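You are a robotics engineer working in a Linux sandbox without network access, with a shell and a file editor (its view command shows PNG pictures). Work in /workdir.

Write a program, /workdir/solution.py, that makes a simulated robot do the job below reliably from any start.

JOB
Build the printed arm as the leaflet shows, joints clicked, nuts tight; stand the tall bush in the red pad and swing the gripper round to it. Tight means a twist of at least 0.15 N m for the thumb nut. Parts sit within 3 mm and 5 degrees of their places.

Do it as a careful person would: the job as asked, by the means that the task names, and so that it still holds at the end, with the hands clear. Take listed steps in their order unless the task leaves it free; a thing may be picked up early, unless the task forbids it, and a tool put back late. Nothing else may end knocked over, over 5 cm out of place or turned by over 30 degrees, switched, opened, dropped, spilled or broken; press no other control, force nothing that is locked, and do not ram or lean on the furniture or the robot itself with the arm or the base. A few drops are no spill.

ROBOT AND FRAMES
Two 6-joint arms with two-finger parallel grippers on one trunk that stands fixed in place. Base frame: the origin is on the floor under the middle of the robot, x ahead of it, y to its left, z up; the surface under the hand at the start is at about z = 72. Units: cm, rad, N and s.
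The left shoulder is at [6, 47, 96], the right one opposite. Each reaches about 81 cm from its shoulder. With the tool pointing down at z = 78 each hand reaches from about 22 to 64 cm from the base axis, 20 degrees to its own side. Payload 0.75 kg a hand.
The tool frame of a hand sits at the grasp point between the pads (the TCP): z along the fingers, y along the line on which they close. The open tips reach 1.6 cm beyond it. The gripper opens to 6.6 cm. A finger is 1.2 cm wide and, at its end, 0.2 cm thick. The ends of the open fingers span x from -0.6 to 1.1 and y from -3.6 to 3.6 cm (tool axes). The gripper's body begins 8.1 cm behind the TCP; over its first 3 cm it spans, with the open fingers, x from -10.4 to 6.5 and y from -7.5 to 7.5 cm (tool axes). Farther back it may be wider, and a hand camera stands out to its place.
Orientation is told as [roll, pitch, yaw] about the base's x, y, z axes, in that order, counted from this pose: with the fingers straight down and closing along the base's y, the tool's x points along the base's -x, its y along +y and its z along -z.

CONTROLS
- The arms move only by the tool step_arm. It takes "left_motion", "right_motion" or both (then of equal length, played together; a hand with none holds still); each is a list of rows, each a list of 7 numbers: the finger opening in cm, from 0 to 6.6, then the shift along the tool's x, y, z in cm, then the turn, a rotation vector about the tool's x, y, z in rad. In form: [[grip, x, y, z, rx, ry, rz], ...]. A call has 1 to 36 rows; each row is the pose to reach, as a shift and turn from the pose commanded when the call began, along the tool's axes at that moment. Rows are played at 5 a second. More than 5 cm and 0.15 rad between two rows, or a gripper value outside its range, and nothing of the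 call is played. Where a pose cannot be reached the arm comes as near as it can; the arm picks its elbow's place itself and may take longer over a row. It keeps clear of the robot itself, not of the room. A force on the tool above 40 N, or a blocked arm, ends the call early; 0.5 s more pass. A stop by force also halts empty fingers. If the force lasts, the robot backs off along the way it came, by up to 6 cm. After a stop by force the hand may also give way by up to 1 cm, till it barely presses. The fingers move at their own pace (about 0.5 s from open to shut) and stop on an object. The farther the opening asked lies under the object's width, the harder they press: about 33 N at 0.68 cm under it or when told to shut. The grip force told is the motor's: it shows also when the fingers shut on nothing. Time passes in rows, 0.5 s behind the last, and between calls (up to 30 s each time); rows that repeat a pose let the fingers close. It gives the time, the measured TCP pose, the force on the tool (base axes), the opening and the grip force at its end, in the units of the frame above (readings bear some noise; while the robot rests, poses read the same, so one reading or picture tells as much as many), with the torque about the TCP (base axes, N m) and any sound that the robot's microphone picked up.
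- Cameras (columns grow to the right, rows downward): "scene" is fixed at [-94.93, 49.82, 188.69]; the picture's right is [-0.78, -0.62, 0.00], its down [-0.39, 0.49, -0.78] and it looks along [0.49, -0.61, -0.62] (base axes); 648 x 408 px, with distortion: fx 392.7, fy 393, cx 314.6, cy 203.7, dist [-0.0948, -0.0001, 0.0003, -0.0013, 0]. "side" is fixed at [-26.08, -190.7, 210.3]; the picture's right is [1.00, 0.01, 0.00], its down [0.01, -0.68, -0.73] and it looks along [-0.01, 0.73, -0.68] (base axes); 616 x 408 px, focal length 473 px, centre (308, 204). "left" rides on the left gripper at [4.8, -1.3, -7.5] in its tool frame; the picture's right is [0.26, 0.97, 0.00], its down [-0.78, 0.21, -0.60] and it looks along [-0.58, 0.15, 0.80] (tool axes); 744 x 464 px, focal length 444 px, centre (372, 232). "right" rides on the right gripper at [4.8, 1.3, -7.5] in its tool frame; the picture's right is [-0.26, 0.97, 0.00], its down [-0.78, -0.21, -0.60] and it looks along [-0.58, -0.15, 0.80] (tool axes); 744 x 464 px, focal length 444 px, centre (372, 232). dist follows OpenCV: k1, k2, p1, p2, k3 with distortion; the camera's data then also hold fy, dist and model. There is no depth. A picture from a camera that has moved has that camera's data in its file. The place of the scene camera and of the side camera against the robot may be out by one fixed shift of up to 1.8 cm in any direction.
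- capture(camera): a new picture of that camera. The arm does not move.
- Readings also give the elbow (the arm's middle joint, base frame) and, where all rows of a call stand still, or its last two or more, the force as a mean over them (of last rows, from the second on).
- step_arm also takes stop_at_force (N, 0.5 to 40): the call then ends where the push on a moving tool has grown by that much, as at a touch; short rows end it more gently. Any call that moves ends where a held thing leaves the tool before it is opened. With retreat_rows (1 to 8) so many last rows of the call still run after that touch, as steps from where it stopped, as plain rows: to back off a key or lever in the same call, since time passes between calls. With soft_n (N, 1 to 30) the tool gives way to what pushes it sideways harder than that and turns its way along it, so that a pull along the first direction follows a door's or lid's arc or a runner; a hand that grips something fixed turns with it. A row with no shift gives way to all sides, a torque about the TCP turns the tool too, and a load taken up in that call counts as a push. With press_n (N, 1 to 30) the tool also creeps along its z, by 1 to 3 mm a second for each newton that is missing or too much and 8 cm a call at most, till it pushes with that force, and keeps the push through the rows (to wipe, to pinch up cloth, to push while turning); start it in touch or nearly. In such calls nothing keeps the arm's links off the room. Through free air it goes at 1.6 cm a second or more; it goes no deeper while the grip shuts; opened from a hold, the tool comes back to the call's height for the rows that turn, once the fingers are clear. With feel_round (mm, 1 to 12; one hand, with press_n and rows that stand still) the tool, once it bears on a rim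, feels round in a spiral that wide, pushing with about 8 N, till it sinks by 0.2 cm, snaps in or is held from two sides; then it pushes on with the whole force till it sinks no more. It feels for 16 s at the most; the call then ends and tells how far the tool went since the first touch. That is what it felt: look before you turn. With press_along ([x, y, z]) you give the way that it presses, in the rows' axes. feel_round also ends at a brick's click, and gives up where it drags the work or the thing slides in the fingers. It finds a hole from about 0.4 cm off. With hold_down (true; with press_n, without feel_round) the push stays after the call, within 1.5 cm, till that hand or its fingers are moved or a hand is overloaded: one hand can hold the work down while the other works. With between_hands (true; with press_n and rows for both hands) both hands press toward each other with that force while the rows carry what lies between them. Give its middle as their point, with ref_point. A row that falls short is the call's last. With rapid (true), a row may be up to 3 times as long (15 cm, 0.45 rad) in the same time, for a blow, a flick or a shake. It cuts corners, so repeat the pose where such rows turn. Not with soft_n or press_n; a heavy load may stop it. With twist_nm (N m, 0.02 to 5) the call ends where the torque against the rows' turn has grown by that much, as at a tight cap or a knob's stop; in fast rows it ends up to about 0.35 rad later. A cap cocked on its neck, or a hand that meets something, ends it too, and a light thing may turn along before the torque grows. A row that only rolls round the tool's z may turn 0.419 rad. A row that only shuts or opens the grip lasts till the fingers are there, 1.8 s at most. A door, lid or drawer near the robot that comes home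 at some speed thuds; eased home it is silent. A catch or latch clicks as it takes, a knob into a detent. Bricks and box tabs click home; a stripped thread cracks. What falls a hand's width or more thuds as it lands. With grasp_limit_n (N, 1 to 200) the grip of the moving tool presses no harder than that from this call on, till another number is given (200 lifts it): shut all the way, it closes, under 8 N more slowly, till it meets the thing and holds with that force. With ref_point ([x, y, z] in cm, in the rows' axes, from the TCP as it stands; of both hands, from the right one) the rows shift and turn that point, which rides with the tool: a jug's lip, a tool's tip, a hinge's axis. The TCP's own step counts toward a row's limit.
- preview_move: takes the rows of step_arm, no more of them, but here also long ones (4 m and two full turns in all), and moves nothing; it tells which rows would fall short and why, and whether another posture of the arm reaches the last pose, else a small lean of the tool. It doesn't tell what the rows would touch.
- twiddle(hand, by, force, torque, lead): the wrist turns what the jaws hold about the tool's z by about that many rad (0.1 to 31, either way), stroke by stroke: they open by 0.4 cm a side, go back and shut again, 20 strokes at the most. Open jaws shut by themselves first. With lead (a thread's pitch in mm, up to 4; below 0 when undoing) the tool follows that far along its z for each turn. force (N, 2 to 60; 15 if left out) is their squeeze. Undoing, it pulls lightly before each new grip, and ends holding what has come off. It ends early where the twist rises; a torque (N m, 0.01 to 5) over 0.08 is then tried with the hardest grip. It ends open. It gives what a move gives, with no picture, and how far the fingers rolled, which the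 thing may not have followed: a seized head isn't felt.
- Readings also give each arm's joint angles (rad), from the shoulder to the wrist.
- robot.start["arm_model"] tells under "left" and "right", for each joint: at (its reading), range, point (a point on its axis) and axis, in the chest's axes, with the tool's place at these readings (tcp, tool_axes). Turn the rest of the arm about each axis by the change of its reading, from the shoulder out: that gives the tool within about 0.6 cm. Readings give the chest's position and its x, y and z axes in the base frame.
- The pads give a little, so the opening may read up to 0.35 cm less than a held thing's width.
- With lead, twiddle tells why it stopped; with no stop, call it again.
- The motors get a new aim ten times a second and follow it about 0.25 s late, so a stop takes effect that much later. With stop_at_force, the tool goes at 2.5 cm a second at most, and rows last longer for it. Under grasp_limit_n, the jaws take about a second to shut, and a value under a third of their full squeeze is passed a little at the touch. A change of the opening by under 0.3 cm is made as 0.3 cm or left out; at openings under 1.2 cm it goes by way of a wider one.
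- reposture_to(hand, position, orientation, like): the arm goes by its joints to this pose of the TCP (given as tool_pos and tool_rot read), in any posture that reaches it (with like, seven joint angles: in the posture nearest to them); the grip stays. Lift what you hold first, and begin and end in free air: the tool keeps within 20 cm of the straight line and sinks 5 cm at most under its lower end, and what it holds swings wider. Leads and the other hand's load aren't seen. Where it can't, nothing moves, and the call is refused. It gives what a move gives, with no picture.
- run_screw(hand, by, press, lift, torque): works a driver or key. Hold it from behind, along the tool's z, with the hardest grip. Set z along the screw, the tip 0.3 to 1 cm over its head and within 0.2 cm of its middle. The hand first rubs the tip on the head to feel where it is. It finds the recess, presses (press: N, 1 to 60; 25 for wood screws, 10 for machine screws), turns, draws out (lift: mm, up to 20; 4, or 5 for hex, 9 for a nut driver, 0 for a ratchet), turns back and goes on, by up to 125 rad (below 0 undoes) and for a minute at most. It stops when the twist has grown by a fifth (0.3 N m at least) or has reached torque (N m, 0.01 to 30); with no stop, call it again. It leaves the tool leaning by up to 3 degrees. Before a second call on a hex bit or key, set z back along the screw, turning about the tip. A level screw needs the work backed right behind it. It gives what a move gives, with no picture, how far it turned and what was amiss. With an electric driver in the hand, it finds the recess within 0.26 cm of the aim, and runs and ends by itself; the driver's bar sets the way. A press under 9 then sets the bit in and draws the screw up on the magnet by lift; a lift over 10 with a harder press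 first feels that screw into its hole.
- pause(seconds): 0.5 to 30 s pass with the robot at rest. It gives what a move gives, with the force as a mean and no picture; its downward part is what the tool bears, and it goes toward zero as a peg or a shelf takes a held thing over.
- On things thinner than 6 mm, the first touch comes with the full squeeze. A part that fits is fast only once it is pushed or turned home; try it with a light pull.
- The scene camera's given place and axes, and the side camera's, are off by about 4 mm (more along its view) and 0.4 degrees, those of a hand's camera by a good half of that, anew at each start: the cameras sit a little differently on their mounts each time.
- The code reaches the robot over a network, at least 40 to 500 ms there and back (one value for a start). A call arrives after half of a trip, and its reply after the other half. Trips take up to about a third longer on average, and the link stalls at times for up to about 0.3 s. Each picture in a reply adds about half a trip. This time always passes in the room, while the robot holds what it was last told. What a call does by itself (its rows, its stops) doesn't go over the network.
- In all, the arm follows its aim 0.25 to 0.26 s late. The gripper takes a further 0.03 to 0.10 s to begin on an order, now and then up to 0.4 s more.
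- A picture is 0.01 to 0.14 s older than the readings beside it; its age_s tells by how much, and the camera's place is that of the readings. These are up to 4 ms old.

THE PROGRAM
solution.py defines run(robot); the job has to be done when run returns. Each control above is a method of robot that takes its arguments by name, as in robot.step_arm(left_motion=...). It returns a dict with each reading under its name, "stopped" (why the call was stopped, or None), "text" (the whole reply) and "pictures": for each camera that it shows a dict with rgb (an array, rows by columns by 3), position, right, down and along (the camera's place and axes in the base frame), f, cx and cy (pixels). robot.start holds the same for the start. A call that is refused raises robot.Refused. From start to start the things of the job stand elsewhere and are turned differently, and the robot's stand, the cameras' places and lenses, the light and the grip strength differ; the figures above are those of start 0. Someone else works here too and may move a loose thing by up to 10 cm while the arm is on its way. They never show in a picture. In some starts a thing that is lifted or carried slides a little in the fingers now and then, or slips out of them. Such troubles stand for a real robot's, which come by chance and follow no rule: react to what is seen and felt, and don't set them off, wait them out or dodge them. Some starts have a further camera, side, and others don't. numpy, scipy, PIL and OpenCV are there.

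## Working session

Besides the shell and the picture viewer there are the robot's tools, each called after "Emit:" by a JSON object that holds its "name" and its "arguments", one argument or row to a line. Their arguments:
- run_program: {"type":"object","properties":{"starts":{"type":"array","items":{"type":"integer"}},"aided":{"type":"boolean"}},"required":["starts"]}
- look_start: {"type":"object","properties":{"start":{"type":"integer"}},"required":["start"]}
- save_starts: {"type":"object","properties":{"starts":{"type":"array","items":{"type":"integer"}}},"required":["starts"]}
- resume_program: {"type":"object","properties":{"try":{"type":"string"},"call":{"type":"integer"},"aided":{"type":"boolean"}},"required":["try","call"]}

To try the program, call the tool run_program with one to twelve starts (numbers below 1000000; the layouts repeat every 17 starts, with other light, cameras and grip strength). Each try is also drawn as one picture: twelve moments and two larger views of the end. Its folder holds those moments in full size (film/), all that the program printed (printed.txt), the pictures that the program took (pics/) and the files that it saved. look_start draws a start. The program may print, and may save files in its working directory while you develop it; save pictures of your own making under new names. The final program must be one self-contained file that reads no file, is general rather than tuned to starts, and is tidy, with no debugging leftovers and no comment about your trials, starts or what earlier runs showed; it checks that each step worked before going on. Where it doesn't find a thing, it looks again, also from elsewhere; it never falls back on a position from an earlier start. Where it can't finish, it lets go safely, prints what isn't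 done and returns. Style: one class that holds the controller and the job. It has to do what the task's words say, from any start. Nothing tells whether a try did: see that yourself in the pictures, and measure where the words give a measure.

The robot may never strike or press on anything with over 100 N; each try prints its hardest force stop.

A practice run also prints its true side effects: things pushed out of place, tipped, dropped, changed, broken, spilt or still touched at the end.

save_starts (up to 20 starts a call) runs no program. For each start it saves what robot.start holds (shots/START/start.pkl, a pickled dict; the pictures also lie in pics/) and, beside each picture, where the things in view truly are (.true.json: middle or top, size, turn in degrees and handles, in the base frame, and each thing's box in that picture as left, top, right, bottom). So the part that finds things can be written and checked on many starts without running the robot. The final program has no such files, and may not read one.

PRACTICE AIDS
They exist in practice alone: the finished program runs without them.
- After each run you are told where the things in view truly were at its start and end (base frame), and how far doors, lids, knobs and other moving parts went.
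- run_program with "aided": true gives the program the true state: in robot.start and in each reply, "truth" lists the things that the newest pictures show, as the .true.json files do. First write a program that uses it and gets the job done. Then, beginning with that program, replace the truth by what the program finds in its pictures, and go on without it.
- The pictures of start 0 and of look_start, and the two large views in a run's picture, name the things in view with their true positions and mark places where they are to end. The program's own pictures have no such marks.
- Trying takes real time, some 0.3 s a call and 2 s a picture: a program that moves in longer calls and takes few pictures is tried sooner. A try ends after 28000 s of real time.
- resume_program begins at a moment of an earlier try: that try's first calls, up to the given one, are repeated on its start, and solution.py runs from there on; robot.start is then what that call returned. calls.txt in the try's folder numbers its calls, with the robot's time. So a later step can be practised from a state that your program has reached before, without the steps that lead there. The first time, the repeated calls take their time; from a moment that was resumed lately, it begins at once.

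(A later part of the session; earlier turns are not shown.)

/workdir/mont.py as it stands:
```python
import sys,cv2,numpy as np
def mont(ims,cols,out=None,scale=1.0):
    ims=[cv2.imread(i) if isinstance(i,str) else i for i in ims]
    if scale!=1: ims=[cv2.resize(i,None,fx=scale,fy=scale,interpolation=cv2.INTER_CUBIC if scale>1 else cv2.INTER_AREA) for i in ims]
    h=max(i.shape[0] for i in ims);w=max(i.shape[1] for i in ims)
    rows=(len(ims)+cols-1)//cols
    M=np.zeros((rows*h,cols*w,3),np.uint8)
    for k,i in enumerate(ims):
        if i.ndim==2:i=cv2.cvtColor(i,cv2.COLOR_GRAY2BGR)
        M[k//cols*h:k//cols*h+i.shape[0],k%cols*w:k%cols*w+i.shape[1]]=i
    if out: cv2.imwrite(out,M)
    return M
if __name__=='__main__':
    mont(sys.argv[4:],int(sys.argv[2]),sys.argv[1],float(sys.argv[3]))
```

Emit:
{"name": "run_program", "arguments": {
  "starts": [105,106,107,108,109,110,111,112,113,114,115,116],
  "aided": true
}}

```text
start 105: the program ran to its end; ended at 3338 s after 2346 calls; force stops 0; side effects: none; picture: runs/044_start105/film.png
truly, at the start (base frame, cm): arm foot middle [37.1, 6.3, 73.2], turned -62.0 degrees; gear motor middle [43.7, -3.6, 73.9], turned -93.0 degrees; motor clamp middle [38.4, -15.2, 72.5], turned -70.0 degrees; tall bush middle [37.4, -23.7, 73.8], turned -84.0 degrees; arm column middle [56.9, 9.8, 76.6], turned -118.0 degrees; shoulder bracket middle [56.5, 21.8, 75.6], turned -91.0 degrees; upper arm middle [57.2, -33.9, 73.6], turned -80.0 degrees; forearm middle [48.9, -31.8, 73.2], turned -8.0 degrees; elbow cap middle [28.8, -12.9, 72.7], turned -115.0 degrees; gripper body middle [51.6, -15.1, 73.2], turned -113.0 degrees; gripper finger middle [38.8, -32.1, 72.6], turned -100.0 degrees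; gripper finger middle [30.1, -38.6, 72.6], turned -82.0 degrees; thumb nut middle [27.7, 15.1, 72.7], turned 165.0 degrees; thumb nut middle [50.0, 10.8, 72.7], turned -174.0 degrees; thumb nut middle [39.7, 22.8, 72.7], turned -174.0 degrees; thumb nut middle [46.3, 6.2, 72.7], turned 141.0 degrees
truly, at the end (base frame, cm): arm foot middle [52.4, -4.5, 85.4], turned -121.0 degrees; gear motor middle [53.5, -5.1, 97.0], turned -120.0 degrees; motor clamp middle [53.3, -5.1, 99.3], turned -120.0 degrees; tall bush middle [40.8, -11.5, 74.2], turned 149.0 degrees; arm column middle [52.4, -4.5, 90.0], turned -121.0 degrees; shoulder bracket middle [53.0, -4.8, 97.0], turned -120.0 degrees; upper arm middle [46.8, -6.4, 96.3], turned -120.0 degrees; forearm middle [43.1, -11.3, 89.0], turned -120.0 degrees; elbow cap middle [43.0, -10.1, 95.0], turned -119.0 degrees; gripper body middle [41.4, -11.9, 81.8], turned -120.0 degrees; gripper finger middle [39.8, -13.5, 78.0], turned -120.0 degrees; gripper finger middle [41.9, -9.8, 77.9], turned -120.0 degrees; thumb nut middle [50.6, -7.7, 86.1], turned 173.0 degrees; thumb nut middle [54.4, -1.3, 86.1], turned 68.0 degrees; thumb nut middle [54.6, -2.9, 100.6], turned 139.0 degrees; thumb nut middle [52.0, -7.2, 100.5], turned -23.0 degrees
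truly, parts that move: waist hub turns from 0 (shut) to -75 (open) degrees: -0 at the start, -45.8 to -0 on the way, -45.8 at the end
Setback: the bracket slipped out of the left hand

start 106: the program ran to its end; ended at 960 s after 598 calls; force stops 0; side effects: none; picture: runs/044_start106/film.png
truly, at the start (base frame, cm): arm foot middle [49.8, 23.8, 73.2], turned -66.0 degrees; gear motor middle [41.7, 7.8, 73.9], turned -66.0 degrees; motor clamp middle [31.6, -9.0, 72.5], turned -117.0 degrees; tall bush middle [30.0, -21.6, 73.8], turned -93.0 degrees; arm column middle [56.1, 12.3, 76.6], turned -121.0 degrees; shoulder bracket middle [62.4, 20.7, 75.6], turned -78.0 degrees; upper arm middle [57.4, -21.4, 73.6], turned -76.0 degrees; forearm middle [48.8, -25.6, 73.2], turned -12.0 degrees; elbow cap middle [46.2, -13.3, 72.7], turned -93.0 degrees; gripper body middle [39.2, -21.9, 73.2], turned -93.0 degrees; gripper finger middle [38.1, -28.3, 72.6], turned -78.0 degrees; gripper finger middle [33.2, -34.5, 72.6], turned -110.0 degrees; thumb nut middle [33.3, 15.6, 72.7], turned 174.0 degrees; thumb nut middle [29.3, 9.6, 72.7], turned 154.0 degrees; thumb nut middle [31.0, 28.4, 72.7], turned 168.0 degrees; thumb nut middle [37.6, 23.6, 72.7], turned -158.0 degrees
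truly, at the end (base frame, cm): arm foot middle [52.5, 0.4, 85.4], turned -75.0 degrees; gear motor middle [41.7, 7.8, 73.9], turned -66.0 degrees; motor clamp middle [31.6, -9.0, 72.5], turned -117.0 degrees; tall bush middle [30.0, -21.6, 73.8], turned -93.0 degrees; arm column middle [52.5, 0.4, 90.0], turned -75.0 degrees; shoulder bracket middle [72.3, 11.9, 75.1], turned 91.0 degrees; upper arm middle [57.4, -21.4, 73.6], turned -76.0 degrees; forearm middle [48.8, -25.6, 73.2], turned -12.0 degrees; elbow cap middle [46.2, -13.3, 72.7], turned -93.0 degrees; gripper body middle [39.2, -21.9, 73.2], turned -93.0 degrees; gripper finger middle [38.1, -28.3, 72.6], turned -78.0 degrees; gripper finger middle [33.2, -34.5, 72.6], turned -110.0 degrees; thumb nut middle [53.5, -3.1, 86.1], turned -146.0 degrees; thumb nut middle [51.5, 4.1, 86.1], turned -164.0 degrees; thumb nut middle [31.0, 28.4, 72.7], turned 168.0 degrees; thumb nut middle [37.6, 23.6, 72.7], turned -158.0 degrees
Setback: the bracket slipped out of the left hand

start 107: the program ran to its end; ended at 3742 s after 2123 calls; force stops 0; side effects: none; picture: runs/044_start107/film.png
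truly, at the start (base frame, cm): arm foot middle [53.6, 24.2, 73.2], turned -117.0 degrees; gear motor middle [43.2, 7.4, 73.9], turned -122.0 degrees; motor clamp middle [32.6, -7.5, 72.5], turned -94.0 degrees; tall bush middle [40.3, -17.7, 73.8], turned -121.0 degrees; arm column middle [57.8, 12.5, 76.6], turned -88.0 degrees; shoulder bracket middle [70.2, 18.3, 75.6], turned -70.0 degrees; upper arm middle [57.4, -26.3, 73.6], turned -106.0 degrees; forearm middle [48.8, -25.5, 73.2], turned -12.0 degrees; elbow cap middle [32.3, -20.8, 72.7], turned -109.0 degrees; gripper body middle [52.5, -13.2, 73.2], turned -110.0 degrees; gripper finger middle [36.5, -27.1, 72.6], turned -79.0 degrees; gripper finger middle [38.6, -33.6, 72.6], turned -94.0 degrees; thumb nut middle [34.5, 15.3, 72.7], turned -165.0 degrees; thumb nut middle [40.8, 21.8, 72.7], turned 180.0 degrees; thumb nut middle [34.8, 22.6, 72.7], turned -163.0 degrees; waist hub middle [52.5, 0.5, 83.7], turned to -0.0 degrees (shut 0.0, open -75.0)
truly, at the end (base frame, cm): arm foot middle [52.5, 0.5, 85.4], turned -120.0 degrees; gear motor middle [53.6, -0.1, 97.0], turned -119.0 degrees; motor clamp middle [53.4, -0.1, 99.3], turned -120.0 degrees; tall bush middle [40.8, -6.6, 74.2], turned -109.0 degrees; arm column middle [52.5, 0.5, 90.0], turned -120.0 degrees; shoulder bracket middle [53.0, 0.2, 97.0], turned -120.0 degrees; upper arm middle [46.8, -1.4, 96.3], turned -119.0 degrees; forearm middle [43.2, -6.3, 89.0], turned -119.0 degrees; gripper body middle [41.5, -6.8, 81.9], turned -119.0 degrees; gripper finger middle [41.9, -4.7, 78.0], turned -119.0 degrees; gripper finger middle [39.9, -8.3, 78.0], turned -119.0 degrees; thumb nut middle [50.6, -2.7, 86.1], turned 174.0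 degrees; thumb nut middle [54.4, 3.7, 86.1], turned 162.0 degrees; thumb nut middle [52.1, -2.2, 100.5], turned -30.0 degrees; thumb nut middle [54.6, 2.1, 100.6], turned -134.0 degrees; waist hub middle [52.5, 0.5, 83.7], turned to -45.3 degrees (shut 0.0, open -75.0)
truly, parts that move: waist hub turns from 0 (shut) to -75 (open) degrees: -0 at the start, -45.3 to -0 on the way, -45.3 at the end
Setback: the foot slipped out of the left hand
Setback: the foot has been moved

start 108: the program ran to its end; ended at 2733 s after 1694 calls; force stops 0; side effects: none; picture: runs/044_start108/film.png
truly, at the start (base frame, cm): arm foot middle [54.0, 21.7, 73.2], turned -65.0 degrees; gear motor middle [44.0, 0.1, 73.9], turned -122.0 degrees; motor clamp middle [29.3, 1.7, 72.5], turned -99.0 degrees; tall bush middle [38.0, -15.4, 73.8], turned -115.0 degrees; arm column middle [65.5, 8.9, 76.6], turned -71.0 degrees; shoulder bracket middle [63.9, 18.6, 75.6], turned -91.0 degrees; upper arm middle [56.7, -21.0, 73.6], turned -87.0 degrees; forearm middle [48.0, -30.5, 73.2], turned -2.0 degrees; elbow cap middle [41.1, -23.0, 72.7], turned -96.0 degrees; gripper body middle [44.8, -12.9, 73.2], turned -88.0 degrees; gripper finger middle [32.6, -27.8, 72.6], turned -93.0 degrees; gripper finger middle [36.4, -32.6, 72.6], turned -73.0 degrees; thumb nut middle [42.3, 12.3, 72.7], turned -156.0 degrees; thumb nut middle [33.7, 13.4, 72.7], turned -146.0 degrees; thumb nut middle [43.1, 25.1, 72.7], turned 161.0 degrees; thumb nut middle [47.2, 11.5, 72.7], turned -179.0 degrees
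truly, at the end (base frame, cm): arm foot middle [52.5, 0.5, 85.4], turned -120.0 degrees; gear motor middle [53.6, -0.1, 97.0], turned -119.0 degrees; motor clamp middle [53.4, -0.1, 99.3], turned -120.0 degrees; tall bush middle [40.9, -6.5, 74.2], turned -104.0 degrees; arm column middle [52.5, 0.5, 90.0], turned -120.0 degrees; shoulder bracket middle [53.0, 0.2, 97.0], turned -120.0 degrees; upper arm middle [46.8, -1.4, 96.3], turned -119.0 degrees; forearm middle [43.2, -6.4, 89.0], turned -119.0 degrees; gripper body middle [41.5, -6.9, 81.8], turned -119.0 degrees; gripper finger middle [40.0, -8.4, 77.9], turned -119.0 degrees; gripper finger middle [42.0, -4.8, 77.9], turned -119.0 degrees; thumb nut middle [54.3, 3.7, 86.1], turned -173.0 degrees; thumb nut middle [50.7, -2.7, 86.1], turned -169.0 degrees; thumb nut middle [52.1, -2.2, 100.5], turned 164.0 degrees; waist hub middle [52.5, 0.5, 83.7], turned to -44.8 degrees (shut 0.0, open -75.0)
truly, parts that move: waist hub turns from 0 (shut) to -75 (open) degrees: -0 at the start, -44.8 to -0 on the way, -44.8 at the end

start 109: the program ran to its end; ended at 3469 s after 2341 calls; force stops 0; side effects: arm palm is still touched; picture: runs/044_start109/film.png
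truly, at the start (base frame, cm): arm foot middle [51.2, 11.6, 73.2], turned -100.0 degrees; gear motor middle [37.9, 9.5, 73.9], turned -87.0 degrees; motor clamp middle [39.3, -8.1, 72.5], turned -82.0 degrees; tall bush middle [49.7, -9.8, 73.8], turned -76.0 degrees; arm column middle [61.2, 19.2, 76.6], turned -87.0 degrees; shoulder bracket middle [71.1, 14.3, 75.6], turned -122.0 degrees; upper arm middle [60.5, -16.9, 73.6], turned -93.0 degrees; forearm middle [53.9, -28.1, 73.2], turned 4.0 degrees; elbow cap middle [51.9, -14.9, 72.7], turned -83.0 degrees; gripper body middle [45.1, -18.9, 73.2], turned -98.0 degrees; gripper finger middle [41.2, -27.0, 72.6], turned -79.0 degrees; gripper finger middle [45.6, -35.3, 72.6], turned -71.0 degrees; thumb nut middle [34.6, 20.9, 72.7], turned 164.0 degrees; thumb nut middle [37.6, 15.3, 72.7], turned 157.0 degrees; thumb nut middle [48.1, 22.5, 72.7], turned -159.0 degrees; thumb nut middle [42.6, 23.9, 72.7], turned 178.0 degrees
truly, at the end (base frame, cm): arm foot middle [57.5, 0.4, 85.4], turned -75.0 degrees; gear motor middle [58.7, 0.8, 97.0], turned -74.0 degrees; motor clamp middle [58.5, 0.7, 99.3], turned -75.0 degrees; tall bush middle [49.7, -9.8, 73.8], turned -76.0 degrees; arm column middle [57.5, 0.4, 90.0], turned -75.0 degrees; shoulder bracket middle [58.0, 0.6, 97.0], turned -75.0 degrees; upper arm middle [54.8, -4.9, 96.4], turned -74.0 degrees; forearm middle [55.8, -11.0, 89.2], turned -74.0 degrees; elbow cap middle [54.8, -10.2, 95.1], turned 106.0 degrees; gripper body middle [30.0, -9.9, 77.1], turned 178.0 degrees; gripper finger middle [41.2, -27.0, 72.6], turned -79.0 degrees; gripper finger middle [45.6, -35.3, 72.6], turned -71.0 degrees; thumb nut middle [56.5, 4.1,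 86.1], turned -155.0 degrees; thumb nut middle [58.5, -3.1, 86.1], turned 178.0 degrees; thumb nut middle [57.8, 3.1, 100.6], turned -111.0 degrees; thumb nut middle [59.1, -1.7, 100.5], turned 29.0 degrees
truly, parts that move: waist hub turns from 0 (shut) to -75 (open) degrees: -0 at the start, -5.7 to -0 on the way, 0 at the end
Setback: the body doesn't go on
Setback: the right arm was stopped on its way
Setback: the right arm was stopped on its way
Setback: the right arm was stopped on its way
Setback: the right arm was stopped on its way
Setback: the right arm was stopped on its way
Setback: the right arm was stopped on its way
Setback: the right arm was stopped on its way
Setback: the right arm was stopped on its way
Setback: the right arm was stopped on its way
Setback: the right arm was stopped on its way
Setback: the right arm was stopped on its way

start 110: the program ran to its end; ended at 3021 s after 1634 calls; force stops 0; side effects: none; picture: runs/044_start110/film.png
truly, at the start (base frame, cm): arm foot middle [57.6, 22.1, 73.2], turned -85.0 degrees; gear motor middle [43.8, 4.4, 73.9], turned -82.0 degrees; motor clamp middle [32.7, 3.4, 72.5], turned -105.0 degrees; tall bush middle [41.0, -16.9, 73.8], turned -67.0 degrees; arm column middle [44.7, 12.4, 76.6], turned -64.0 degrees; shoulder bracket middle [67.2, 21.6, 75.6], turned -124.0 degrees; upper arm middle [55.9, -16.7, 73.6], turned -85.0 degrees; forearm middle [48.8, -25.6, 73.2], turned -12.0 degrees; elbow cap middle [29.9, -19.5, 72.7], turned -67.0 degrees; gripper body middle [34.2, -8.9, 73.2], turned -80.0 degrees; gripper finger middle [36.1, -28.2, 72.6], turned -89.0 degrees; gripper finger middle [35.7, -34.6, 72.6], turned -75.0 degrees; thumb nut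 middle [39.1, 26.5, 72.7], turned 145.0 degrees; thumb nut middle [39.1, 17.7, 72.7], turned 149.0 degrees; thumb nut middle [43.5, 20.3, 72.7], turned -177.0 degrees; thumb nut middle [33.1, 19.1, 72.7], turned 171.0 degrees
truly, at the end (base frame, cm): arm foot middle [52.5, 0.5, 85.4], turned -118.0 degrees; gear motor middle [53.6, -0.1, 97.0], turned -117.0 degrees; motor clamp middle [53.4, -0.1, 99.3], turned -118.0 degrees; tall bush middle [40.9, -6.4, 74.3], turned -175.0 degrees; arm column middle [52.5, 0.5, 90.0], turned -118.0 degrees; shoulder bracket middle [53.0, 0.2, 97.0], turned -118.0 degrees; upper arm middle [46.9, -1.6, 96.2], turned -117.0 degrees; forearm middle [43.6, -6.4, 88.8], turned -117.0 degrees; elbow cap middle [43.3, -5.4, 94.8], turned 62.0 degrees; gripper body middle [42.0, -6.8, 81.6], turned -117.0 degrees; gripper finger middle [40.6, -8.1, 77.6], turned -117.0 degrees; gripper finger middle [42.5, -4.4, 77.8], turned -117.0 degrees; thumb nut middle [50.8, -2.8, 86.1], turned 122.0 degrees; thumb nut middle [54.2, 3.7, 86.1], turned 138.0 degrees; thumb nut middle [52.2, -2.2, 100.5], turned -50.0 degrees; thumb nut middle [54.5, 2.2, 100.6], turned -163.0 degrees

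start 111: the program ran to its end; ended at 3358 s after 1993 calls; force stops 0; side effects: none; picture: runs/044_start111/film.png
truly, at the start (base frame, cm): arm foot middle [53.8, 15.3, 73.2], turned -90.0 degrees; gear motor middle [41.9, 12.6, 73.9], turned -96.0 degrees; motor clamp middle [42.2, 3.4, 72.5], turned -89.0 degrees; tall bush middle [44.8, -17.8, 73.8], turned -84.0 degrees; arm column middle [47.9, 5.2, 76.6], turned -71.0 degrees; shoulder bracket middle [62.7, 23.9, 75.6], turned -63.0 degrees; upper arm middle [68.6, -23.0, 73.6], turned -91.0 degrees; forearm middle [55.6, -19.1, 73.2], turned -28.0 degrees; elbow cap middle [33.9, -15.9, 72.7], turned -95.0 degrees; gripper body middle [36.5, -8.7, 73.2], turned -116.0 degrees; gripper finger middle [42.3, -26.7, 72.6], turned -90.0 degrees; gripper finger middle [56.7, -34.4, 72.6], turned -109.0 degrees; thumb nut middle [49.5, 24.6, 72.7], turned -171.0 degrees; thumb nut middle [47.6, 19.2, 72.7], turned 165.0 degrees; thumb nut middle [44.3, 27.5, 72.7], turned -177.0 degrees; thumb nut middle [36.7, 21.5, 72.7], turned 169.0 degrees
truly, at the end (base frame, cm): arm foot middle [57.5, 0.5, 85.4], turned -120.0 degrees; gear motor middle [58.6, -0.1, 97.0], turned -119.0 degrees; motor clamp middle [58.4, -0.1, 99.3], turned -119.0 degrees; tall bush middle [45.7, -6.7, 74.2], turned -50.0 degrees; arm column middle [57.5, 0.5, 90.0], turned -120.0 degrees; shoulder bracket middle [58.0, 0.2, 97.0], turned -119.0 degrees; upper arm middle [51.8, -1.5, 96.3], turned -119.0 degrees; forearm middle [48.3, -6.4, 88.9], turned -119.0 degrees; gripper body middle [46.6, -6.9, 81.8], turned -119.0 degrees; gripper finger middle [45.1, -8.4, 77.8], turned -119.0 degrees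; gripper finger middle [47.1, -4.7, 77.9], turned -119.0 degrees; thumb nut middle [59.3, 3.7, 86.1], turned 125.0 degrees; thumb nut middle [57.1, -2.2, 100.5], turned -6.0 degrees; thumb nut middle [59.5, 2.2, 100.6], turned 179.0 degrees; waist hub middle [57.5, 0.5, 83.7], turned to -44.6 degrees (shut 0.0, open -75.0)
truly, parts that move: waist hub turns from 0 (shut) to -75 (open) degrees: -0 at the start, -44.6 to -0 on the way, -44.6 at the end
Setback: the brass nut is gone from its place

start 112: the program ran to its end; ended at 2879 s after 2009 calls; force stops 0; side effects: none; picture: runs/044_start112/film.png
truly, at the start (base frame, cm): arm foot middle [46.4, 24.4, 73.2], turned -88.0 degrees; gear motor middle [44.1, 9.7, 73.9], turned -60.0 degrees; motor clamp middle [32.5, -2.6, 72.5], turned -114.0 degrees; tall bush middle [31.4, -21.0, 73.8], turned -92.0 degrees; arm column middle [62.7, 15.2, 76.6], turned -80.0 degrees; shoulder bracket middle [55.9, 22.9, 75.6], turned -104.0 degrees; upper arm middle [58.2, -22.0, 73.6], turned -84.0 degrees; forearm middle [48.2, -25.6, 73.2], turned -3.0 degrees; elbow cap middle [28.9, -13.3, 72.7], turned -115.0 degrees; gripper body middle [40.3, -18.5, 73.2], turned -126.0 degrees; gripper finger middle [34.4, -26.9, 72.6], turned -104.0 degrees; gripper finger middle [31.1, -32.9, 72.6], turned -98.0 degrees; thumb nut middle [29.7, 14.6, 72.7], turned -169.0 degrees; thumb nut middle [39.8, 21.0, 72.7], turned -165.0 degrees; thumb nut middle [34.1, 27.9, 72.7], turned -177.0 degrees; thumb nut middle [33.4, 7.3, 72.7], turned -157.0 degrees
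truly, at the end (base frame, cm): arm foot middle [52.5, 0.4, 85.4], turned -120.0 degrees; gear motor middle [53.6, -0.1, 97.0], turned -119.0 degrees; motor clamp middle [53.4, -0.1, 99.3], turned -120.0 degrees; tall bush middle [40.8, -6.5, 74.2], turned 119.0 degrees; arm column middle [52.5, 0.4, 90.0], turned -121.0 degrees; shoulder bracket middle [53.0, 0.1, 97.0], turned -120.0 degrees; upper arm middle [46.8, -1.4, 96.3], turned -119.0 degrees; forearm middle [43.2, -6.3, 89.0], turned -119.0 degrees; elbow cap middle [43.0, -5.1, 95.0], turned -119.0 degrees; gripper body middle [41.5, -6.9, 81.8], turned -119.0 degrees; gripper finger middle [40.0, -8.3, 77.9], turned -119.0 degrees; gripper finger middle [42.0, -4.6, 78.0], turned -119.0 degrees; thumb nut middle [50.6, -2.7, 86.1], turned -171.0 degrees; thumb nut middle [54.4, 3.7, 86.1], turned -162.0 degrees; thumb nut middle [54.6, 2.1, 100.6], turned -165.0 degrees; thumb nut middle [52.1, -2.2, 100.5], turned -11.0 degrees
Setback: the brass nut is gone from its place

start 113: the program ran to its end; ended at 2790 s after 1752 calls; force stops 0; side effects: none; picture: runs/044_start113/film.png
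truly, at the start (base frame, cm): arm foot middle [51.1, 24.7, 73.2], turned -90.0 degrees; gear motor middle [39.7, 10.9, 73.9], turned -79.0 degrees; motor clamp middle [41.2, -1.1, 72.5], turned -89.0 degrees; tall bush middle [46.3, -15.9, 73.8], turned -118.0 degrees; arm column middle [58.5, 20.4, 76.6], turned -107.0 degrees; shoulder bracket middle [74.5, 20.5, 75.6], turned -86.0 degrees; upper arm middle [61.5, -27.9, 73.6], turned -79.0 degrees; forearm middle [53.8, -25.6, 73.2], turned -12.0 degrees; elbow cap middle [37.7, -17.0, 72.7], turned -106.0 degrees; gripper body middle [37.2, -9.8, 73.2], turned -68.0 degrees; gripper finger middle [37.4, -27.8, 72.6], turned -98.0 degrees; gripper finger middle [43.0, -34.3, 72.6], turned -114.0 degrees; thumb nut middle [44.1, 29.3, 72.7], turned -159.0 degrees; thumb nut middle [52.2, 9.9, 72.7], turned 159.0 degrees; thumb nut middle [38.8, 30.2, 72.7], turned 179.0 degrees; thumb nut middle [42.9, 23.6, 72.7], turned -180.0 degrees
truly, at the end (base frame, cm): arm foot middle [57.5, 0.5, 85.4], turned -120.0 degrees; gear motor middle [58.6, -0.1, 97.0], turned -119.0 degrees; motor clamp middle [58.4, -0.1, 99.3], turned -119.0 degrees; tall bush middle [45.8, -6.7, 74.2], turned -66.0 degrees; arm column middle [57.5, 0.5, 90.0], turned -120.0 degrees; shoulder bracket middle [58.0, 0.2, 97.0], turned -119.0 degrees; upper arm middle [51.8, -1.5, 96.3], turned -119.0 degrees; forearm middle [48.2, -6.5, 89.1], turned -119.0 degrees; elbow cap middle [48.1, -5.2, 95.0], turned 62.0 degrees; gripper body middle [46.5, -7.0, 81.9], turned -119.0 degrees; gripper finger middle [47.0, -4.9, 78.0], turned -119.0 degrees; gripper finger middle [45.0, -8.5, 78.0], turned -119.0 degrees; thumb nut middle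 [55.6, -2.7, 86.1], turned -180.0 degrees; thumb nut middle [59.4, 3.7, 86.1], turned 38.0 degrees; thumb nut middle [59.5, 2.1, 100.6], turned -128.0 degrees; thumb nut middle [57.1, -2.2, 100.5], turned -31.0 degrees

start 114: the program ran to its end; ended at 2623 s after 1677 calls; force stops 0; side effects: none; picture: runs/044_start114/film.png
truly, at the start (base frame, cm): arm foot middle [45.9, 12.0, 73.2], turned -96.0 degrees; gear motor middle [43.7, 1.2, 73.9], turned -72.0 degrees; motor clamp middle [30.0, -4.6, 72.5], turned -85.0 degrees; tall bush middle [28.1, -15.2, 73.8], turned -85.0 degrees; arm column middle [66.2, 12.1, 76.6], turned -91.0 degrees; shoulder bracket middle [59.0, 25.7, 75.6], turned -88.0 degrees; upper arm middle [55.2, -26.8, 73.6], turned -89.0 degrees; forearm middle [49.1, -24.5, 73.2], turned -8.0 degrees; elbow cap middle [41.6, -10.1, 72.7], turned -117.0 degrees; gripper body middle [39.4, -18.0, 73.2], turned -93.0 degrees; gripper finger middle [40.1, -27.8, 72.6], turned -78.0 degrees; gripper finger middle [33.5, -34.1, 72.6], turned -65.0 degrees; thumb nut middle [33.2, 13.5, 72.7], turned -148.0 degrees; thumb nut middle [29.7, 6.8, 72.7], turned -179.0 degrees; thumb nut middle [40.5, 20.3, 72.7], turned -161.0 degrees; thumb nut middle [38.2, 8.4, 72.7], turned -165.0 degrees
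truly, at the end (base frame, cm): arm foot middle [52.5, 0.5, 85.4], turned -119.0 degrees; gear motor middle [53.6, -0.1, 97.0], turned -118.0 degrees; motor clamp middle [53.4, -0.1, 99.3], turned -119.0 degrees; tall bush middle [40.8, -6.6, 74.2], turned 106.0 degrees; arm column middle [52.5, 0.5, 90.0], turned -119.0 degrees; shoulder bracket middle [53.0, 0.2, 97.0], turned -119.0 degrees; upper arm middle [46.8, -1.5, 96.3], turned -118.0 degrees; forearm middle [43.4, -6.4, 88.9], turned -118.0 degrees; elbow cap middle [43.2, -5.3, 94.9], turned -117.0 degrees; gripper body middle [41.7, -6.9, 81.7], turned -118.0 degrees; gripper finger middle [42.2, -4.6, 77.9], turned -118.0 degrees; gripper finger middle [40.3, -8.3, 77.8], turned -118.0 degrees; thumb nut middle [50.7, -2.8, 86.1], turned -149.0 degrees; thumb nut middle [54.3, 3.7, 86.1], turned 178.0 degrees; thumb nut middle [52.1, -2.2, 100.5], turned -17.0 degrees; thumb nut middle [54.5, 2.2, 100.6], turned -153.0 degrees

start 115: the program ran to its end; ended at 2531 s after 1679 calls; force stops 0; side effects: none; picture: runs/044_start115/film.png
truly, at the start (base frame, cm): arm foot middle [50.5, 19.3, 73.2], turned -94.0 degrees; gear motor middle [37.4, 9.0, 73.9], turned -85.0 degrees; motor clamp middle [28.6, -0.4, 72.5], turned -74.0 degrees; tall bush middle [29.5, -15.3, 73.8], turned -72.0 degrees; arm column middle [56.9, 16.0, 76.6], turned -109.0 degrees; shoulder bracket middle [65.1, 24.2, 75.6], turned -72.0 degrees; upper arm middle [56.2, -19.9, 73.6], turned -89.0 degrees; forearm middle [49.0, -25.2, 73.2], turned -1.0 degrees; elbow cap middle [45.5, -11.1, 72.7], turned -76.0 degrees; gripper body middle [40.2, -19.5, 73.2], turned -55.0 degrees; gripper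 finger middle [40.9, -27.4, 72.6], turned -98.0 degrees; gripper finger middle [31.9, -30.7, 72.6], turned -107.0 degrees; thumb nut middle [45.1, 24.5, 72.7], turned -178.0 degrees; thumb nut middle [41.9, 19.5, 72.7], turned -150.0 degrees; thumb nut middle [33.6, 27.3, 72.7], turned 160.0 degrees; thumb nut middle [28.7, 21.9, 72.7], turned -147.0 degrees
truly, at the end (base frame, cm): arm foot middle [52.5, 0.5, 85.4], turned -120.0 degrees; gear motor middle [53.6, -0.1, 97.0], turned -119.0 degrees; motor clamp middle [53.3, -0.1, 99.3], turned 60.0 degrees; tall bush middle [40.7, -6.6, 74.2], turned 139.0 degrees; arm column middle [52.5, 0.5, 90.0], turned -120.0 degrees; shoulder bracket middle [53.0, 0.2, 97.0], turned -119.0 degrees; upper arm middle [46.8, -1.5, 96.3], turned -119.0 degrees; forearm middle [43.3, -6.4, 89.0], turned -119.0 degrees; elbow cap middle [43.1, -5.2, 94.9], turned 62.0 degrees; gripper body middle [41.6, -6.8, 81.8], turned -119.0 degrees; gripper finger middle [40.2, -8.2, 77.8], turned -119.0 degrees; gripper finger middle [42.2, -4.6, 77.9], turned -119.0 degrees; thumb nut middle [54.3, 3.7, 86.1], turned 164.0 degrees; thumb nut middle [50.7, -2.7, 86.1], turned 50.0 degrees; thumb nut middle [54.5, 2.2, 100.6], turned -125.0 degrees; thumb nut middle [52.1, -2.2, 100.5], turned 33.0 degrees

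start 116: the program ran to its end; ended at 3535 s after 2361 calls; force stops 1, the hardest at 40 N; side effects: none; picture: runs/044_start116/film.png
truly, at the start (base frame, cm): arm foot middle [49.3, 20.7, 73.2], turned -77.0 degrees; gear motor middle [35.9, 7.8, 73.9], turned -104.0 degrees; motor clamp middle [47.3, 0.3, 72.5], turned -93.0 degrees; tall bush middle [34.2, -24.9, 73.8], turned -85.0 degrees; arm column middle [56.3, 10.6, 76.6], turned -111.0 degrees; shoulder bracket middle [67.6, 9.7, 75.6], turned -56.0 degrees; upper arm middle [55.6, -26.9, 73.6], turned -91.0 degrees; forearm middle [48.6, -34.0, 73.2], turned -6.0 degrees; elbow cap middle [31.6, -20.9, 72.7], turned -92.0 degrees; gripper body middle [48.8, -15.6, 73.2], turned -86.0 degrees; gripper finger middle [39.2, -31.0, 72.6], turned -118.0 degrees; gripper finger middle [46.9, -23.7, 72.6], turned -89.0 degrees; thumb nut middle [40.0, 22.2, 72.7], turned 156.0 degrees; thumb nut middle [45.8, 8.8, 72.7], turned 165.0 degrees; thumb nut middle [34.6, 24.4, 72.7], turned -147.0 degrees; thumb nut middle [32.8, 14.9, 72.7], turned 163.0 degrees
truly, at the end (base frame, cm): arm foot middle [52.5, -4.5, 85.4], turned -120.0 degrees; gear motor middle [53.6, -5.1, 97.0], turned -119.0 degrees; motor clamp middle [53.3, -5.1, 99.3], turned -120.0 degrees; tall bush middle [40.8, -11.6, 74.2], turned 127.0 degrees; arm column middle [52.5, -4.5, 90.0], turned -120.0 degrees; shoulder bracket middle [53.0, -4.8, 97.0], turned -120.0 degrees; upper arm middle [46.8, -6.4, 96.3], turned -119.0 degrees; forearm middle [43.2, -11.4, 89.1], turned -119.0 degrees; elbow cap middle [43.0, -10.1, 95.0], turned 60.0 degrees; gripper body middle [41.4, -12.0, 81.9], turned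 -119.0 degrees; gripper finger middle [39.9, -13.4, 78.0], turned -119.0 degrees; gripper finger middle [41.9, -9.8, 78.0], turned -119.0 degrees; thumb nut middle [50.7, -7.7, 86.1], turned 131.0 degrees; thumb nut middle [54.3, -1.3, 86.1], turned 108.0 degrees; thumb nut middle [54.6, -2.9, 100.6], turned -99.0 degrees; thumb nut middle [52.1, -7.2, 100.5], turned -135.0 degrees
truly, parts that move: waist hub turns from 0 (shut) to -75 (open) degrees: -0 at the start, -44.8 to -0 on the way, -44.8 at the end
Setback: the body doesn't go on
```

```bash
cd /workdir; for r in runs/044*; do echo == $r; grep -E "SETBACK|NOTE|FAILED|ALL DONE|Error|stopped in" $r/log.txt | cut -c1-120 | head -12; done
```

```text
== runs/044_start105
156 208   NOTE relocate body right 1.5 w4.2 t20 r0
786 1133    ! step_arm stopped in row 7 (left hand): the held thing left the tool; the commanded pose is now the measure
786 1133   SETBACK the bracket slipped out of the left hand
814 1189   NOTE inspected bracket [27.   9.5 10.3  6.5  6.4]
2103 2998   NOTE inspected body [21.3  1.1  0.   0.2  0.   0. ]
2344 3326 ALL DONE
== runs/044_start106
582 930    ! step_arm stopped in row 9 (left hand): the held thing left the tool; the commanded pose is now the measured
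582 930   SETBACK the bracket slipped out of the left hand
597 954 FAILED no way to hold the bracket
    raise RuntimeError(f"no way to hold the {kind_of(name)}")
RuntimeError: no way to hold the bracket
== runs/044_start107
38 92    ! step_arm heard: thud | stopped in row 7 (left hand): the held thing left the tool; the commanded pose is now 
38 92   SETBACK the foot slipped out of the left hand
66 173   NOTE inspected foot [30.8  5.   7.5  7.8  0.   0.   0.   0. ]
68 184   SETBACK the foot has been moved
2121 3728 ALL DONE
== runs/044_start108
1692 2721 ALL DONE
== runs/044_start109
2330 3451   SETBACK the body doesn't go on
2331 3457   SETBACK the right arm was stopped on its way
2332 3458   SETBACK the right arm was stopped on its way
2333 3459   SETBACK the right arm was stopped on its way
2334 3461   SETBACK the right arm was stopped on its way
2335 3462   SETBACK the right arm was stopped on its way
2335 3462 FAILED too many setbacks
    raise RuntimeError("too many setbacks")
RuntimeError: too many setbacks
2336 3463   SETBACK the right arm was stopped on its way
2337 3464   SETBACK the right arm was stopped on its way
2338 3465   SETBACK the right arm was stopped on its way
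== runs/044_start110
1633 3017 ALL DONE
== runs/044_start111
329 593   SETBACK the brass nut is gone from its place
1991 3345 ALL DONE
== runs/044_start112
73 115   SETBACK the brass nut is gone from its place
2007 2868 ALL DONE
== runs/044_start113
1750 2776 ALL DONE
== runs/044_start114
1675 2611 ALL DONE
== runs/044_start115
1677 2520 ALL DONE
== runs/044_start116
730 1128   NOTE shove clamp right 6.2 [-0.  1.  0.] 6 [ 0.68  0.39 -0.62]
2046 3046    ! step_arm stopped in row 2 (right hand): the force on the tool passed its limit at 40 N (the readings are 
2094 3127   SETBACK the body doesn't go on
2122 3182   NOTE inspected body [24.3  3.7  0.   0.8  0.   0. ]
2359 3523 ALL DONE
```

```bash
cd /workdir; grep -n "plan body\|step 12" runs/044_start109/log.txt | cut -c1-150; awk '$1>=2140' runs/044_start109/log.txt | grep -v " adv " | cut -c1-150 | head -90
```

```text
1425:2227 3315 CHECKPOINT step 12 real 4124 cpu 222
2151 3200   picked  open 2.90 inhand [ 0.1 -1.   0.9 -0.3  0.1  0.1]
2151 3200 CHECKPOINT picked forearm
2162 3222   above [ 0.7  1.3 27.9 -0.   0.5  0. ] sd [0.2 0.2 0.3 0.2 0.3 0.2] hub 0.1 [53.0, -11.8, 89.2] y-72.0 t90
2166 3228   lowered [ 0.3  0.1 15.8 -0.1 -0.   0.2] 
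2167 3229   bear 2 [ 0.7  0.3 14.8 -0.   0.2  0.3] F [-7. -6.  2.]
2168 3230   bear 2 [ 0.6  0.5 13.7 -0.1  0.2  0.1] F [-7. -5.  0.]
2169 3231   bear 2 [ 0.5  0.8 12.8 -0.2  0.3  0. ] F [-7. -7. -0.]
2170 3232   bear 2 [ 0.5  0.9 12.6 -0.2  0.3  0. ] F [-6. -6.  1.]
2171 3233   bear 5 [ 0.6  0.7 11.  -0.5  0.5 -0.4] F [-11.  -7.   1.]
2172 3234   bear 5 [ 0.8  0.7 10.6 -0.5  0.5 -0.4] F [-10.  -8.   1.]
2173 3236   bear 10 [ 1.4  1.   7.6 -0.5  0.3 -0.4] F [-12.  -7.  -1.]
2174 3237   bear 10 [ 1.3  1.   5.1 -0.5  0.2 -0.5] F [-11.  -4.   1.]
2175 3238   bear 10 [ 1.4  1.   2.9 -0.3  0.3 -0.5] F [-13.  -7.   1.]
2176 3239   bear 10 [ 1.5  1.1  0.1 -0.3  0.4 -0.5] F [-13.  -7.   1.]
2177 3240   bear 10 [ 1.4  1.1 -1.4 -0.4  0.3 -0.5] F [-20. -14.   1.]
2178 3241   bear 10 [ 1.7  0.8 -1.9 -0.3  0.2 -0.5] F [-24. -15.   1.]
2181 3242   looked [ 0.   0.4  1.4 -0.3 -0.1 -1. ] sd [0.2 0.2 0.3 0.2 0.4 0.2] hub 1.4 [55.8, -11.0, 89.2] y-73.0 t90
2182 3246   bear 10 [ 0.4  0.   1.2 -0.3  0.1 -0.9] F [-21. -13.   2.]
2183 3250    ! step_arm heard: snap ['heard']
2183 3250   rock 10 [ 0.5 -0.3 -1.  -0.2  0.4 -0.2] F [-9. -1. -0.]
2186 3251   looked [ 0.1 -0.  -0.2 -0.5  0.3 -0.9] sd [0.2 0.2 0.3 0.2 0.4 0.2] hub 1.2 [55.9, -11.0, 89.2] y-73.0 t90
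2190 3255   released [ 0.3 -0.3  0.3 -0.5  0.2 -0.9] sd [0.2 0.2 0.3 0.2 0.3 0.2] hub 1.0 [55.8, -11.0, 89.2] y-74.0 t90
2190 3255 CHECKPOINT released forearm
2190 3255   score 0.60 [ 0.3 -0.3  0.3 -0.5  0.2 -0.9] 
2190 3255 CHECKPOINT step 11 real 4065 cpu 217
2190 3255   plan  cap to upper arm 2.9 right w2.4 t42 r0
2204 3285   picked  open 2.27 inhand [-0.3 -1.4  0.2 -0.3 -0.1 -0. ]
2204 3285 CHECKPOINT picked cap
2212 3298   above [-0.2  1.3 15.6  0.1  0.4  0. ] sd [0.2 0.4 0.3 0.4 0.4 1. ] hub 0.9 [53.4, -10.7, 95.0] y106.0 t90
2216 3303   lowered [-0.   0.   3.9 -0.3 -0.1  0.1] 
2217 3305   bear 2 [-0.4 -1.   2.7 -0.2 -0.5 -0. ] F [-8. -8. -1.]
2218 3306   bear 2 [-0.2 -0.8  2.1 -0.3 -0.3 -0.2] F [-13. -14.  -1.]
2219 3306   bear 2 [-0.3 -0.8  1.9 -0.3 -0.2 -0.3] F [-8. -8. -1.]
2220 3308   bear 5 [-0.5 -0.8  1.2 -0.3 -0.5 -0.4] F [-15. -12.  -1.]
2221 3309   bear 5 [-0.5 -0.8  1.1 -0.3 -0.5 -0.4] F [-15. -12.  -0.]
2222 3310    ! step_arm heard: snap ['heard']
2222 3310   bear 10 [-0.3 -0.  -0.  -0.3 -0.6 -0.2] F [-23. -17.  -3.]
2224 3312   looked [-0.3 -0.1  0.3 -0.2 -0.4 -0.6] sd [0.3 0.5 0.3 0.5 0.5 1.1] hub 1.0 [54.9, -10.2, 95.1] y107.0 t90
2227 3315   released [-0.1  0.2  0.1  0.2 -0.3 -0.6] sd [0.3 0.5 0.4 0.7 0.7 1.4] hub 0.9 [54.8, -10.2, 95.1] y106.0 t90
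2227 3315 CHECKPOINT released cap
2227 3315   score 0.58 [-0.1  0.2  0.1  0.2 -0.3 -0.6] 
2227 3315 CHECKPOINT step 12 real 4124 cpu 222
2227 3315   plan  body to forearm 3.0 right w4.2 t0 r0
2240 3336   picked  open 4.06 inhand [ 2.3 -0.1  0.  -0.2  0.1 -0.8]
2240 3336 CHECKPOINT picked body
2250 3354   above [-0.2  0.2 18.9  0.   0.  -0.1] sd [0.2 0.5 0.3 0.3 0.3 0.2] hub 1.0 [53.2, -13.1, 82.1] y-74.0 t90
2257 3363   lowered [-1.2 -1.2  7.5  0.2 -0.1 -0. ] 
2258 3364   bear 2 [-2.7 -2.3  6.4 -0.3  0.4 -0.1] F [-22. -12.   3.]
2259 3365   bear 2 [-2.9 -2.4  6.  -0.4  0.5 -0.1] F [-22. -12.   2.]
2260 3367   bear 5 [-3.2 -2.1  4.8 -0.5  0.6 -0.3] F [-26. -15.   4.]
2261 3367   bear 5 [-3.2 -2.1  4.5 -0.5  0.6 -0.4] F [-26. -16.   4.]
2262 3369   bear 10 [-3.1 -2.3  3.  -0.7  0.6 -0.9] F [-30. -17.   4.]
2263 3370   bear 10 [-3.5 -2.2  1.9 -0.8  0.6 -1. ] F [-33. -21.   6.]
2264 3371   bear 10 [-3.7 -2.   1.  -0.8  0.6 -1.3] F [-32. -18.   6.]
2265 3372   bear 10 [-4.1 -1.6 -0.5 -1.   0.6 -1.4] F [-29. -15.   5.]
2266 3372   bear 10 [-4.5 -1.5 -1.9 -1.   0.7 -1.5] F [-30. -15.   6.]
2269 3374   looked [-6.1 -1.8 -0.4 -1.   0.2 -2.2] sd [0.6 0.5 1.3 0.7 1.7 0.6] hub 2.0 [54.5, -11.9, 81.9] y-111.0 t90
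2270 3377   bear 10 [-5.8 -1.5 -1.7 -1.   1.2 -1.4] F [-29. -15.   5.]
2273 3379   looked [-6.7 -1.7 -1.9 -1.   1.4 -2.2] sd [0.9 0.5 1.5 0.9 2.4 0.8] hub 2.1 [54.6, -11.9, 81.9] y-111.0 t91
2276 3382   above [ 7.4 -0.5 15.8 -0.2  0.2 -0.3] sd [1.5 0.8 1.9 1.4 4.2 1.4] hub 1.2 [53.1, -13.7, 81.9] y-112.0 t93
2281 3389   lowered [-1.8 -0.1  7.6 -0.   0.2 -0.2] 
2282 3391   bear 2 [-3.  -0.2  6.9 -0.1  0.6 -0.1] F [-6. -4.  1.]
2283 3392   bear 2 [-3.3 -0.3  6.5 -0.1  0.7 -0.1] F [-9. -5.  2.]
2284 3393   bear 5 [-4.5  1.6  5.   0.2  1.2 -0.2] F [-9. -3.  2.]
2286 3395   looked [-6.5  2.4  4.1  0.4  1.9 -0.7] sd [1.6 0.8 2.  1.5 4.5 1.5] hub 1.0 [53.8, -12.1, 82.2] y-111.0 t93
2287 3397   bear 10 [-6.7  2.1  2.1 -0.   1.3 -0.6] F [-15.  -9.   5.]
2289 3399   looked [-9.2  3.7  1.7  0.4  1.7 -1.3] sd [1.7 0.8 2.  1.7 4.8 1.6] hub 1.0 [54.0, -11.8, 82.3] y-111.0 t93
2296 3408   above [ 0.7  2.7 17.6  0.2  0.4 -0.2] sd [2.1 1.  2.3 2.  5.9 2. ] hub 1.0 [52.7, -13.1, 82.3] y-113.0 t93
2301 3415   lowered [-1.8 -0.8  7.2 -0.1  0.   0. ] 
2302 3416   bear 2 [-3.4  0.6  6.1  0.2  0.9 -0.1] F [-8. -4.  3.]
2303 3417   bear 2 [-3.8  1.3  5.5  0.3  0.9 -0.2] F [-10.  -6.   3.]
2304 3419   bear 5 [-5.1  2.4  3.7  0.3  0.9 -0.3] F [-11.  -6.   2.]
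2307 3420   looked [-7.3  3.1  3.5  0.6  1.3 -0.8] sd [2.1 1.  2.3 2.1 6.2 2.1] hub 1.2 [53.9, -12.0, 82.3] y-111.0 t93
2308 3424   bear 10 [-7.4  3.1  2.   0.3  1.3 -0.9] F [-18.  -8.   3.]
2311 3425   looked [-10.1   4.2   1.7   0.6   1.8  -1.4] sd [2.2 0.9 2.4 2.2 6.4 2.1] hub 1.2 [54.0, -11.7, 82.4] y-111.0 t93
2317 3432   above [ 1.5  0.7 18.3 -1.   1.7 -0.3] sd [2.5 1.1 2.6 2.4 7.3 2.4] hub 1.1 [52.7, -13.2, 82.1] y-111.0 t92
2321 3438   lowered [-2.3  0.5  7.6 -0.   0.4 -0.1] 
2322 3440   bear 2 [-2.4  0.4  6.9 -0.   0.6 -0.2] F [-8. -5.  3.]
2323 3441   bear 2 [-2.6  0.4  6.4 -0.1  0.6 -0.2] F [-10.  -6.   4.]
2324 3442   bear 5 [-4.4  2.5  4.7  0.4  0.9 -0.3] F [-12.  -6.   3.]
2326 3444   looked [-6.3  3.8  4.2  0.7  1.2 -0.7] sd [2.6 1.1 2.7 2.5 7.5 2.5] hub 1.1 [53.8, -12.1, 82.3] y-112.0 t93
2327 3446   bear 10 [-6.6  4.2  2.5  0.4  1.1 -0.7] F [-17.  -8.   4.]
2329 3448   looked [-8.8  5.3  2.3  0.7  1.4 -1.1] sd [2.6 1.1 2.7 2.6 7.7 2.6] hub 1.1 [53.9, -11.8, 82.5] y-111.0 t93
2330 3451   SETBACK the body doesn't go on
2331 3457    ! step_arm right hand out of reach, approached as far as the arm can: row 23 (row 23: the arm would meet the other arm; short by 1.0 cm a
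2331 3457   SETBACK the right arm was stopped on its way
2332 3458    ! step_arm right hand out of reach, approached as far as the arm can: row 1 (row 1: the arm would meet the other arm; short by 0.6 cm and
2332 3458   SETBACK the right arm was stopped on its way
2333 3459    ! step_arm right hand out of reach, approached as far as the arm can: row 1 (row 1: the arm would meet the other arm; short by 0.6 cm and
2333 3459   SETBACK the right arm was stopped on its way
```

```bash
cd /workdir; awk '$1>=2240 && $1<=2258' runs/044_start109/log.txt | cut -c1-150 | head -20; grep "^233[12] .*step_arm" runs/044_start109/log.txt | cut -c1-400; awk '$1>=2240 && $1<=2276' runs/044_start109/fits.txt | cut -c1-200; python mont.py v/m.png 2 0.55 runs/044_start109/ov/{2249,2250,2268,2269}.jpg; ls runs/044_start109/film
```

```text
2240 3336   picked  open 4.06 inhand [ 2.3 -0.1  0.  -0.2  0.1 -0.8]
2240 3336 CHECKPOINT picked body
2244 3349      adv 29.1 [ 0.45 -1.6  -0.26] rest [-1. -7.  0. -5.  1.  7.]
2245 3351      adv 25.8 [-0.01  0.06  0.23] rest [ 3. -8. -2.  7. -1.  1.]
2246 3352      adv 23.9 [-0.02  0.08  0.47] rest [ 1. -8. -4.  3. -4. -5.]
2247 3353      adv 20.3 [ 0.04 -0.11  0.84] rest [  1. -11.  -0.   2.  -2.  -3.]
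2248 3354      adv 19.0 [ 0.06 -0.23  0.15] rest [  1. -10.  -0.   1.  -0.  -1.]
2250 3354   above [-0.2  0.2 18.9  0.   0.  -0.1] sd [0.2 0.5 0.3 0.3 0.3 0.2] hub 1.0 [53.2, -13.1, 82.1] y-74.0 t90
2250 3354      adv 18.9 [ 0.21 -0.77 -0.19] rest [  1. -10.  -0.   1.  -0.  -1.]
2251 3356      adv 16.3 [-0.29  1.04 -0.14] rest [ 3. -7. -6.  4.  1. -4.]
2252 3358      adv 13.5 [ 0.15 -0.57 -1.02] rest [ 1. -3. -7.  2.  5. -3.]
2253 3358      adv 10.8 [ 0.38 -1.4  -0.77] rest [-1. -0. -8.  2.  9.  2.]
2254 3360      adv 9.8 [ 0.42 -1.52  0.7 ] rest [-6. -5. -9. -2. -3.  4.]
2255 3361      adv 9.0 [ 0.43 -1.53  0.97] rest [-11.  -8. -12.  -5. -12.   6.]
2256 3362      adv 8.2 [ 0.42 -1.49  1.02] rest [-15.  -8. -14.  -8. -13.   8.]
2257 3363      adv 7.5 [ 0.5  -1.79  1.17] rest [-18.  -9. -13. -12. -11.   8.]
2257 3363   lowered [-1.2 -1.2  7.5  0.2 -0.1 -0. ] 
2258 3364   bear 2 [-2.7 -2.3  6.4 -0.3  0.4 -0.1] F [-22. -12.   3.]
2331 3457    ! step_arm right hand out of reach, approached as far as the arm can: row 23 (row 23: the arm would meet the other arm; short by 1.0 cm and 0.0 rad) []
2332 3458    ! step_arm right hand out of reach, approached as far as the arm can: row 1 (row 1: the arm would meet the other arm; short by 0.6 cm and 0.0 rad) []
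2240 right body 0.55 n182 sc4.8 su0.9; stand 0.64 n105 sc2.8 su0.3; bush 0.71 n120 sc0.7 su0.8
2242 right body 0.51 n182 sc1.5 su0.6; stand 0.61 n84 sc5.8 su0.9; forearm 0.68 n139 sc1.9 su1.2; foot 0.65 n127 sc0.4 su1.0; hub 0.42 n50 sc0.3 su2.4; column 0.65 n65 sc0.5 su1.6; cap 0.53 n23 sc2.0 
2244 left forearm 0.64 n231 sc5.9 su1.4; body 0.49 n132 sc1.6 su1.1; stand 0.74 n135 sc1.4 su1.1; finger 2 0.76 n69 sc1.0 su0.9; bush 0.80 n78 sc0.3 su0.2; brass nut 1 0.59 n37 sc1.0 su1.1
2249 right forearm 0.66 n126 sc2.8 su0.7; body 0.50 n182 sc0.6 su0.3; stand 0.57 n71 sc1.7 su0.6; foot 0.63 n142 sc0.4 su1.1; hub 0.47 n55 sc0.3 su2.4; column 0.68 n64 sc0.5 su1.1; brass nut 1 0.34 n5
2250 left forearm 0.60 n236 sc1.6 su0.7; body 0.52 n139 sc0.9 su1.0; stand 0.75 n132 sc0.7 su0.4; finger 2 0.77 n59 sc0.7 su0.6; bush 0.82 n78 sc0.3 su0.3; brass nut 1 0.57 n33 sc0.7 su0.6
2268 right forearm 0.53 n127 sc7.9 su1.0; body 0.08 n172 sc3.0 su1.1; stand 0.53 n65 sc2.3 su0.4; foot 0.64 n156 sc0.5 su1.2; hub 0.48 n45 sc0.3 su2.4; column 0.67 n59 sc0.5 su0.5; brass nut 1 0.36 n5
2269 left forearm 0.64 n160 sc1.8 su3.6; body 0.04 n126 sc2.4 su0.7; stand 0.69 n131 sc1.0 su2.3; finger 2 0.76 n58 sc0.7 su1.2; bush 0.76 n78 sc0.3 su0.7; brass nut 1 0.42 n36 sc0.8 su1.0
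2272 right forearm 0.50 n127 sc6.9 su0.8; body 0.09 n147 sc3.9 su1.8; stand 0.51 n61 sc1.5 su0.4; foot 0.61 n152 sc0.4 su1.5; hub 0.48 n43 sc0.3 su2.2; column 0.66 n56 sc0.5 su0.6; brass nut 1 0.38 n5
2273 left forearm 0.62 n157 sc1.4 su2.0; body 0.02 n117 sc2.9 su0.7; stand 0.68 n131 sc0.8 su1.6; finger 2 0.76 n60 sc0.7 su0.7; bush 0.78 n78 sc0.3 su0.6; brass nut 1 0.43 n36 sc0.7 su0.8
2275 right forearm 0.69 n123 sc10.5 su0.6; body 0.09 n154 sc6.0 su1.2; stand 0.61 n63 sc2.3 su0.6; foot 0.63 n148 sc0.4 su1.2; hub 0.57 n54 sc0.3 su1.7; column 0.66 n70 sc0.5 su0.7; brass nut 1 0.44 n
2276 left forearm 0.61 n233 sc1.7 su2.0; body 0.02 n115 sc4.1 su1.3; stand 0.69 n132 sc0.8 su1.1; finger 2 0.76 n60 sc0.7 su0.5; bush 0.83 n78 sc0.3 su0.2; brass nut 1 0.61 n36 sc0.7 su0.5
00_0s.png
01_99s.png
02_160s.png
03_312s.png
04_593s.png
05_902s.png
06_1117s.png
07_1536s.png
08_2093s.png
09_2709s.png
10_3003s.png
11_3469s.png
```

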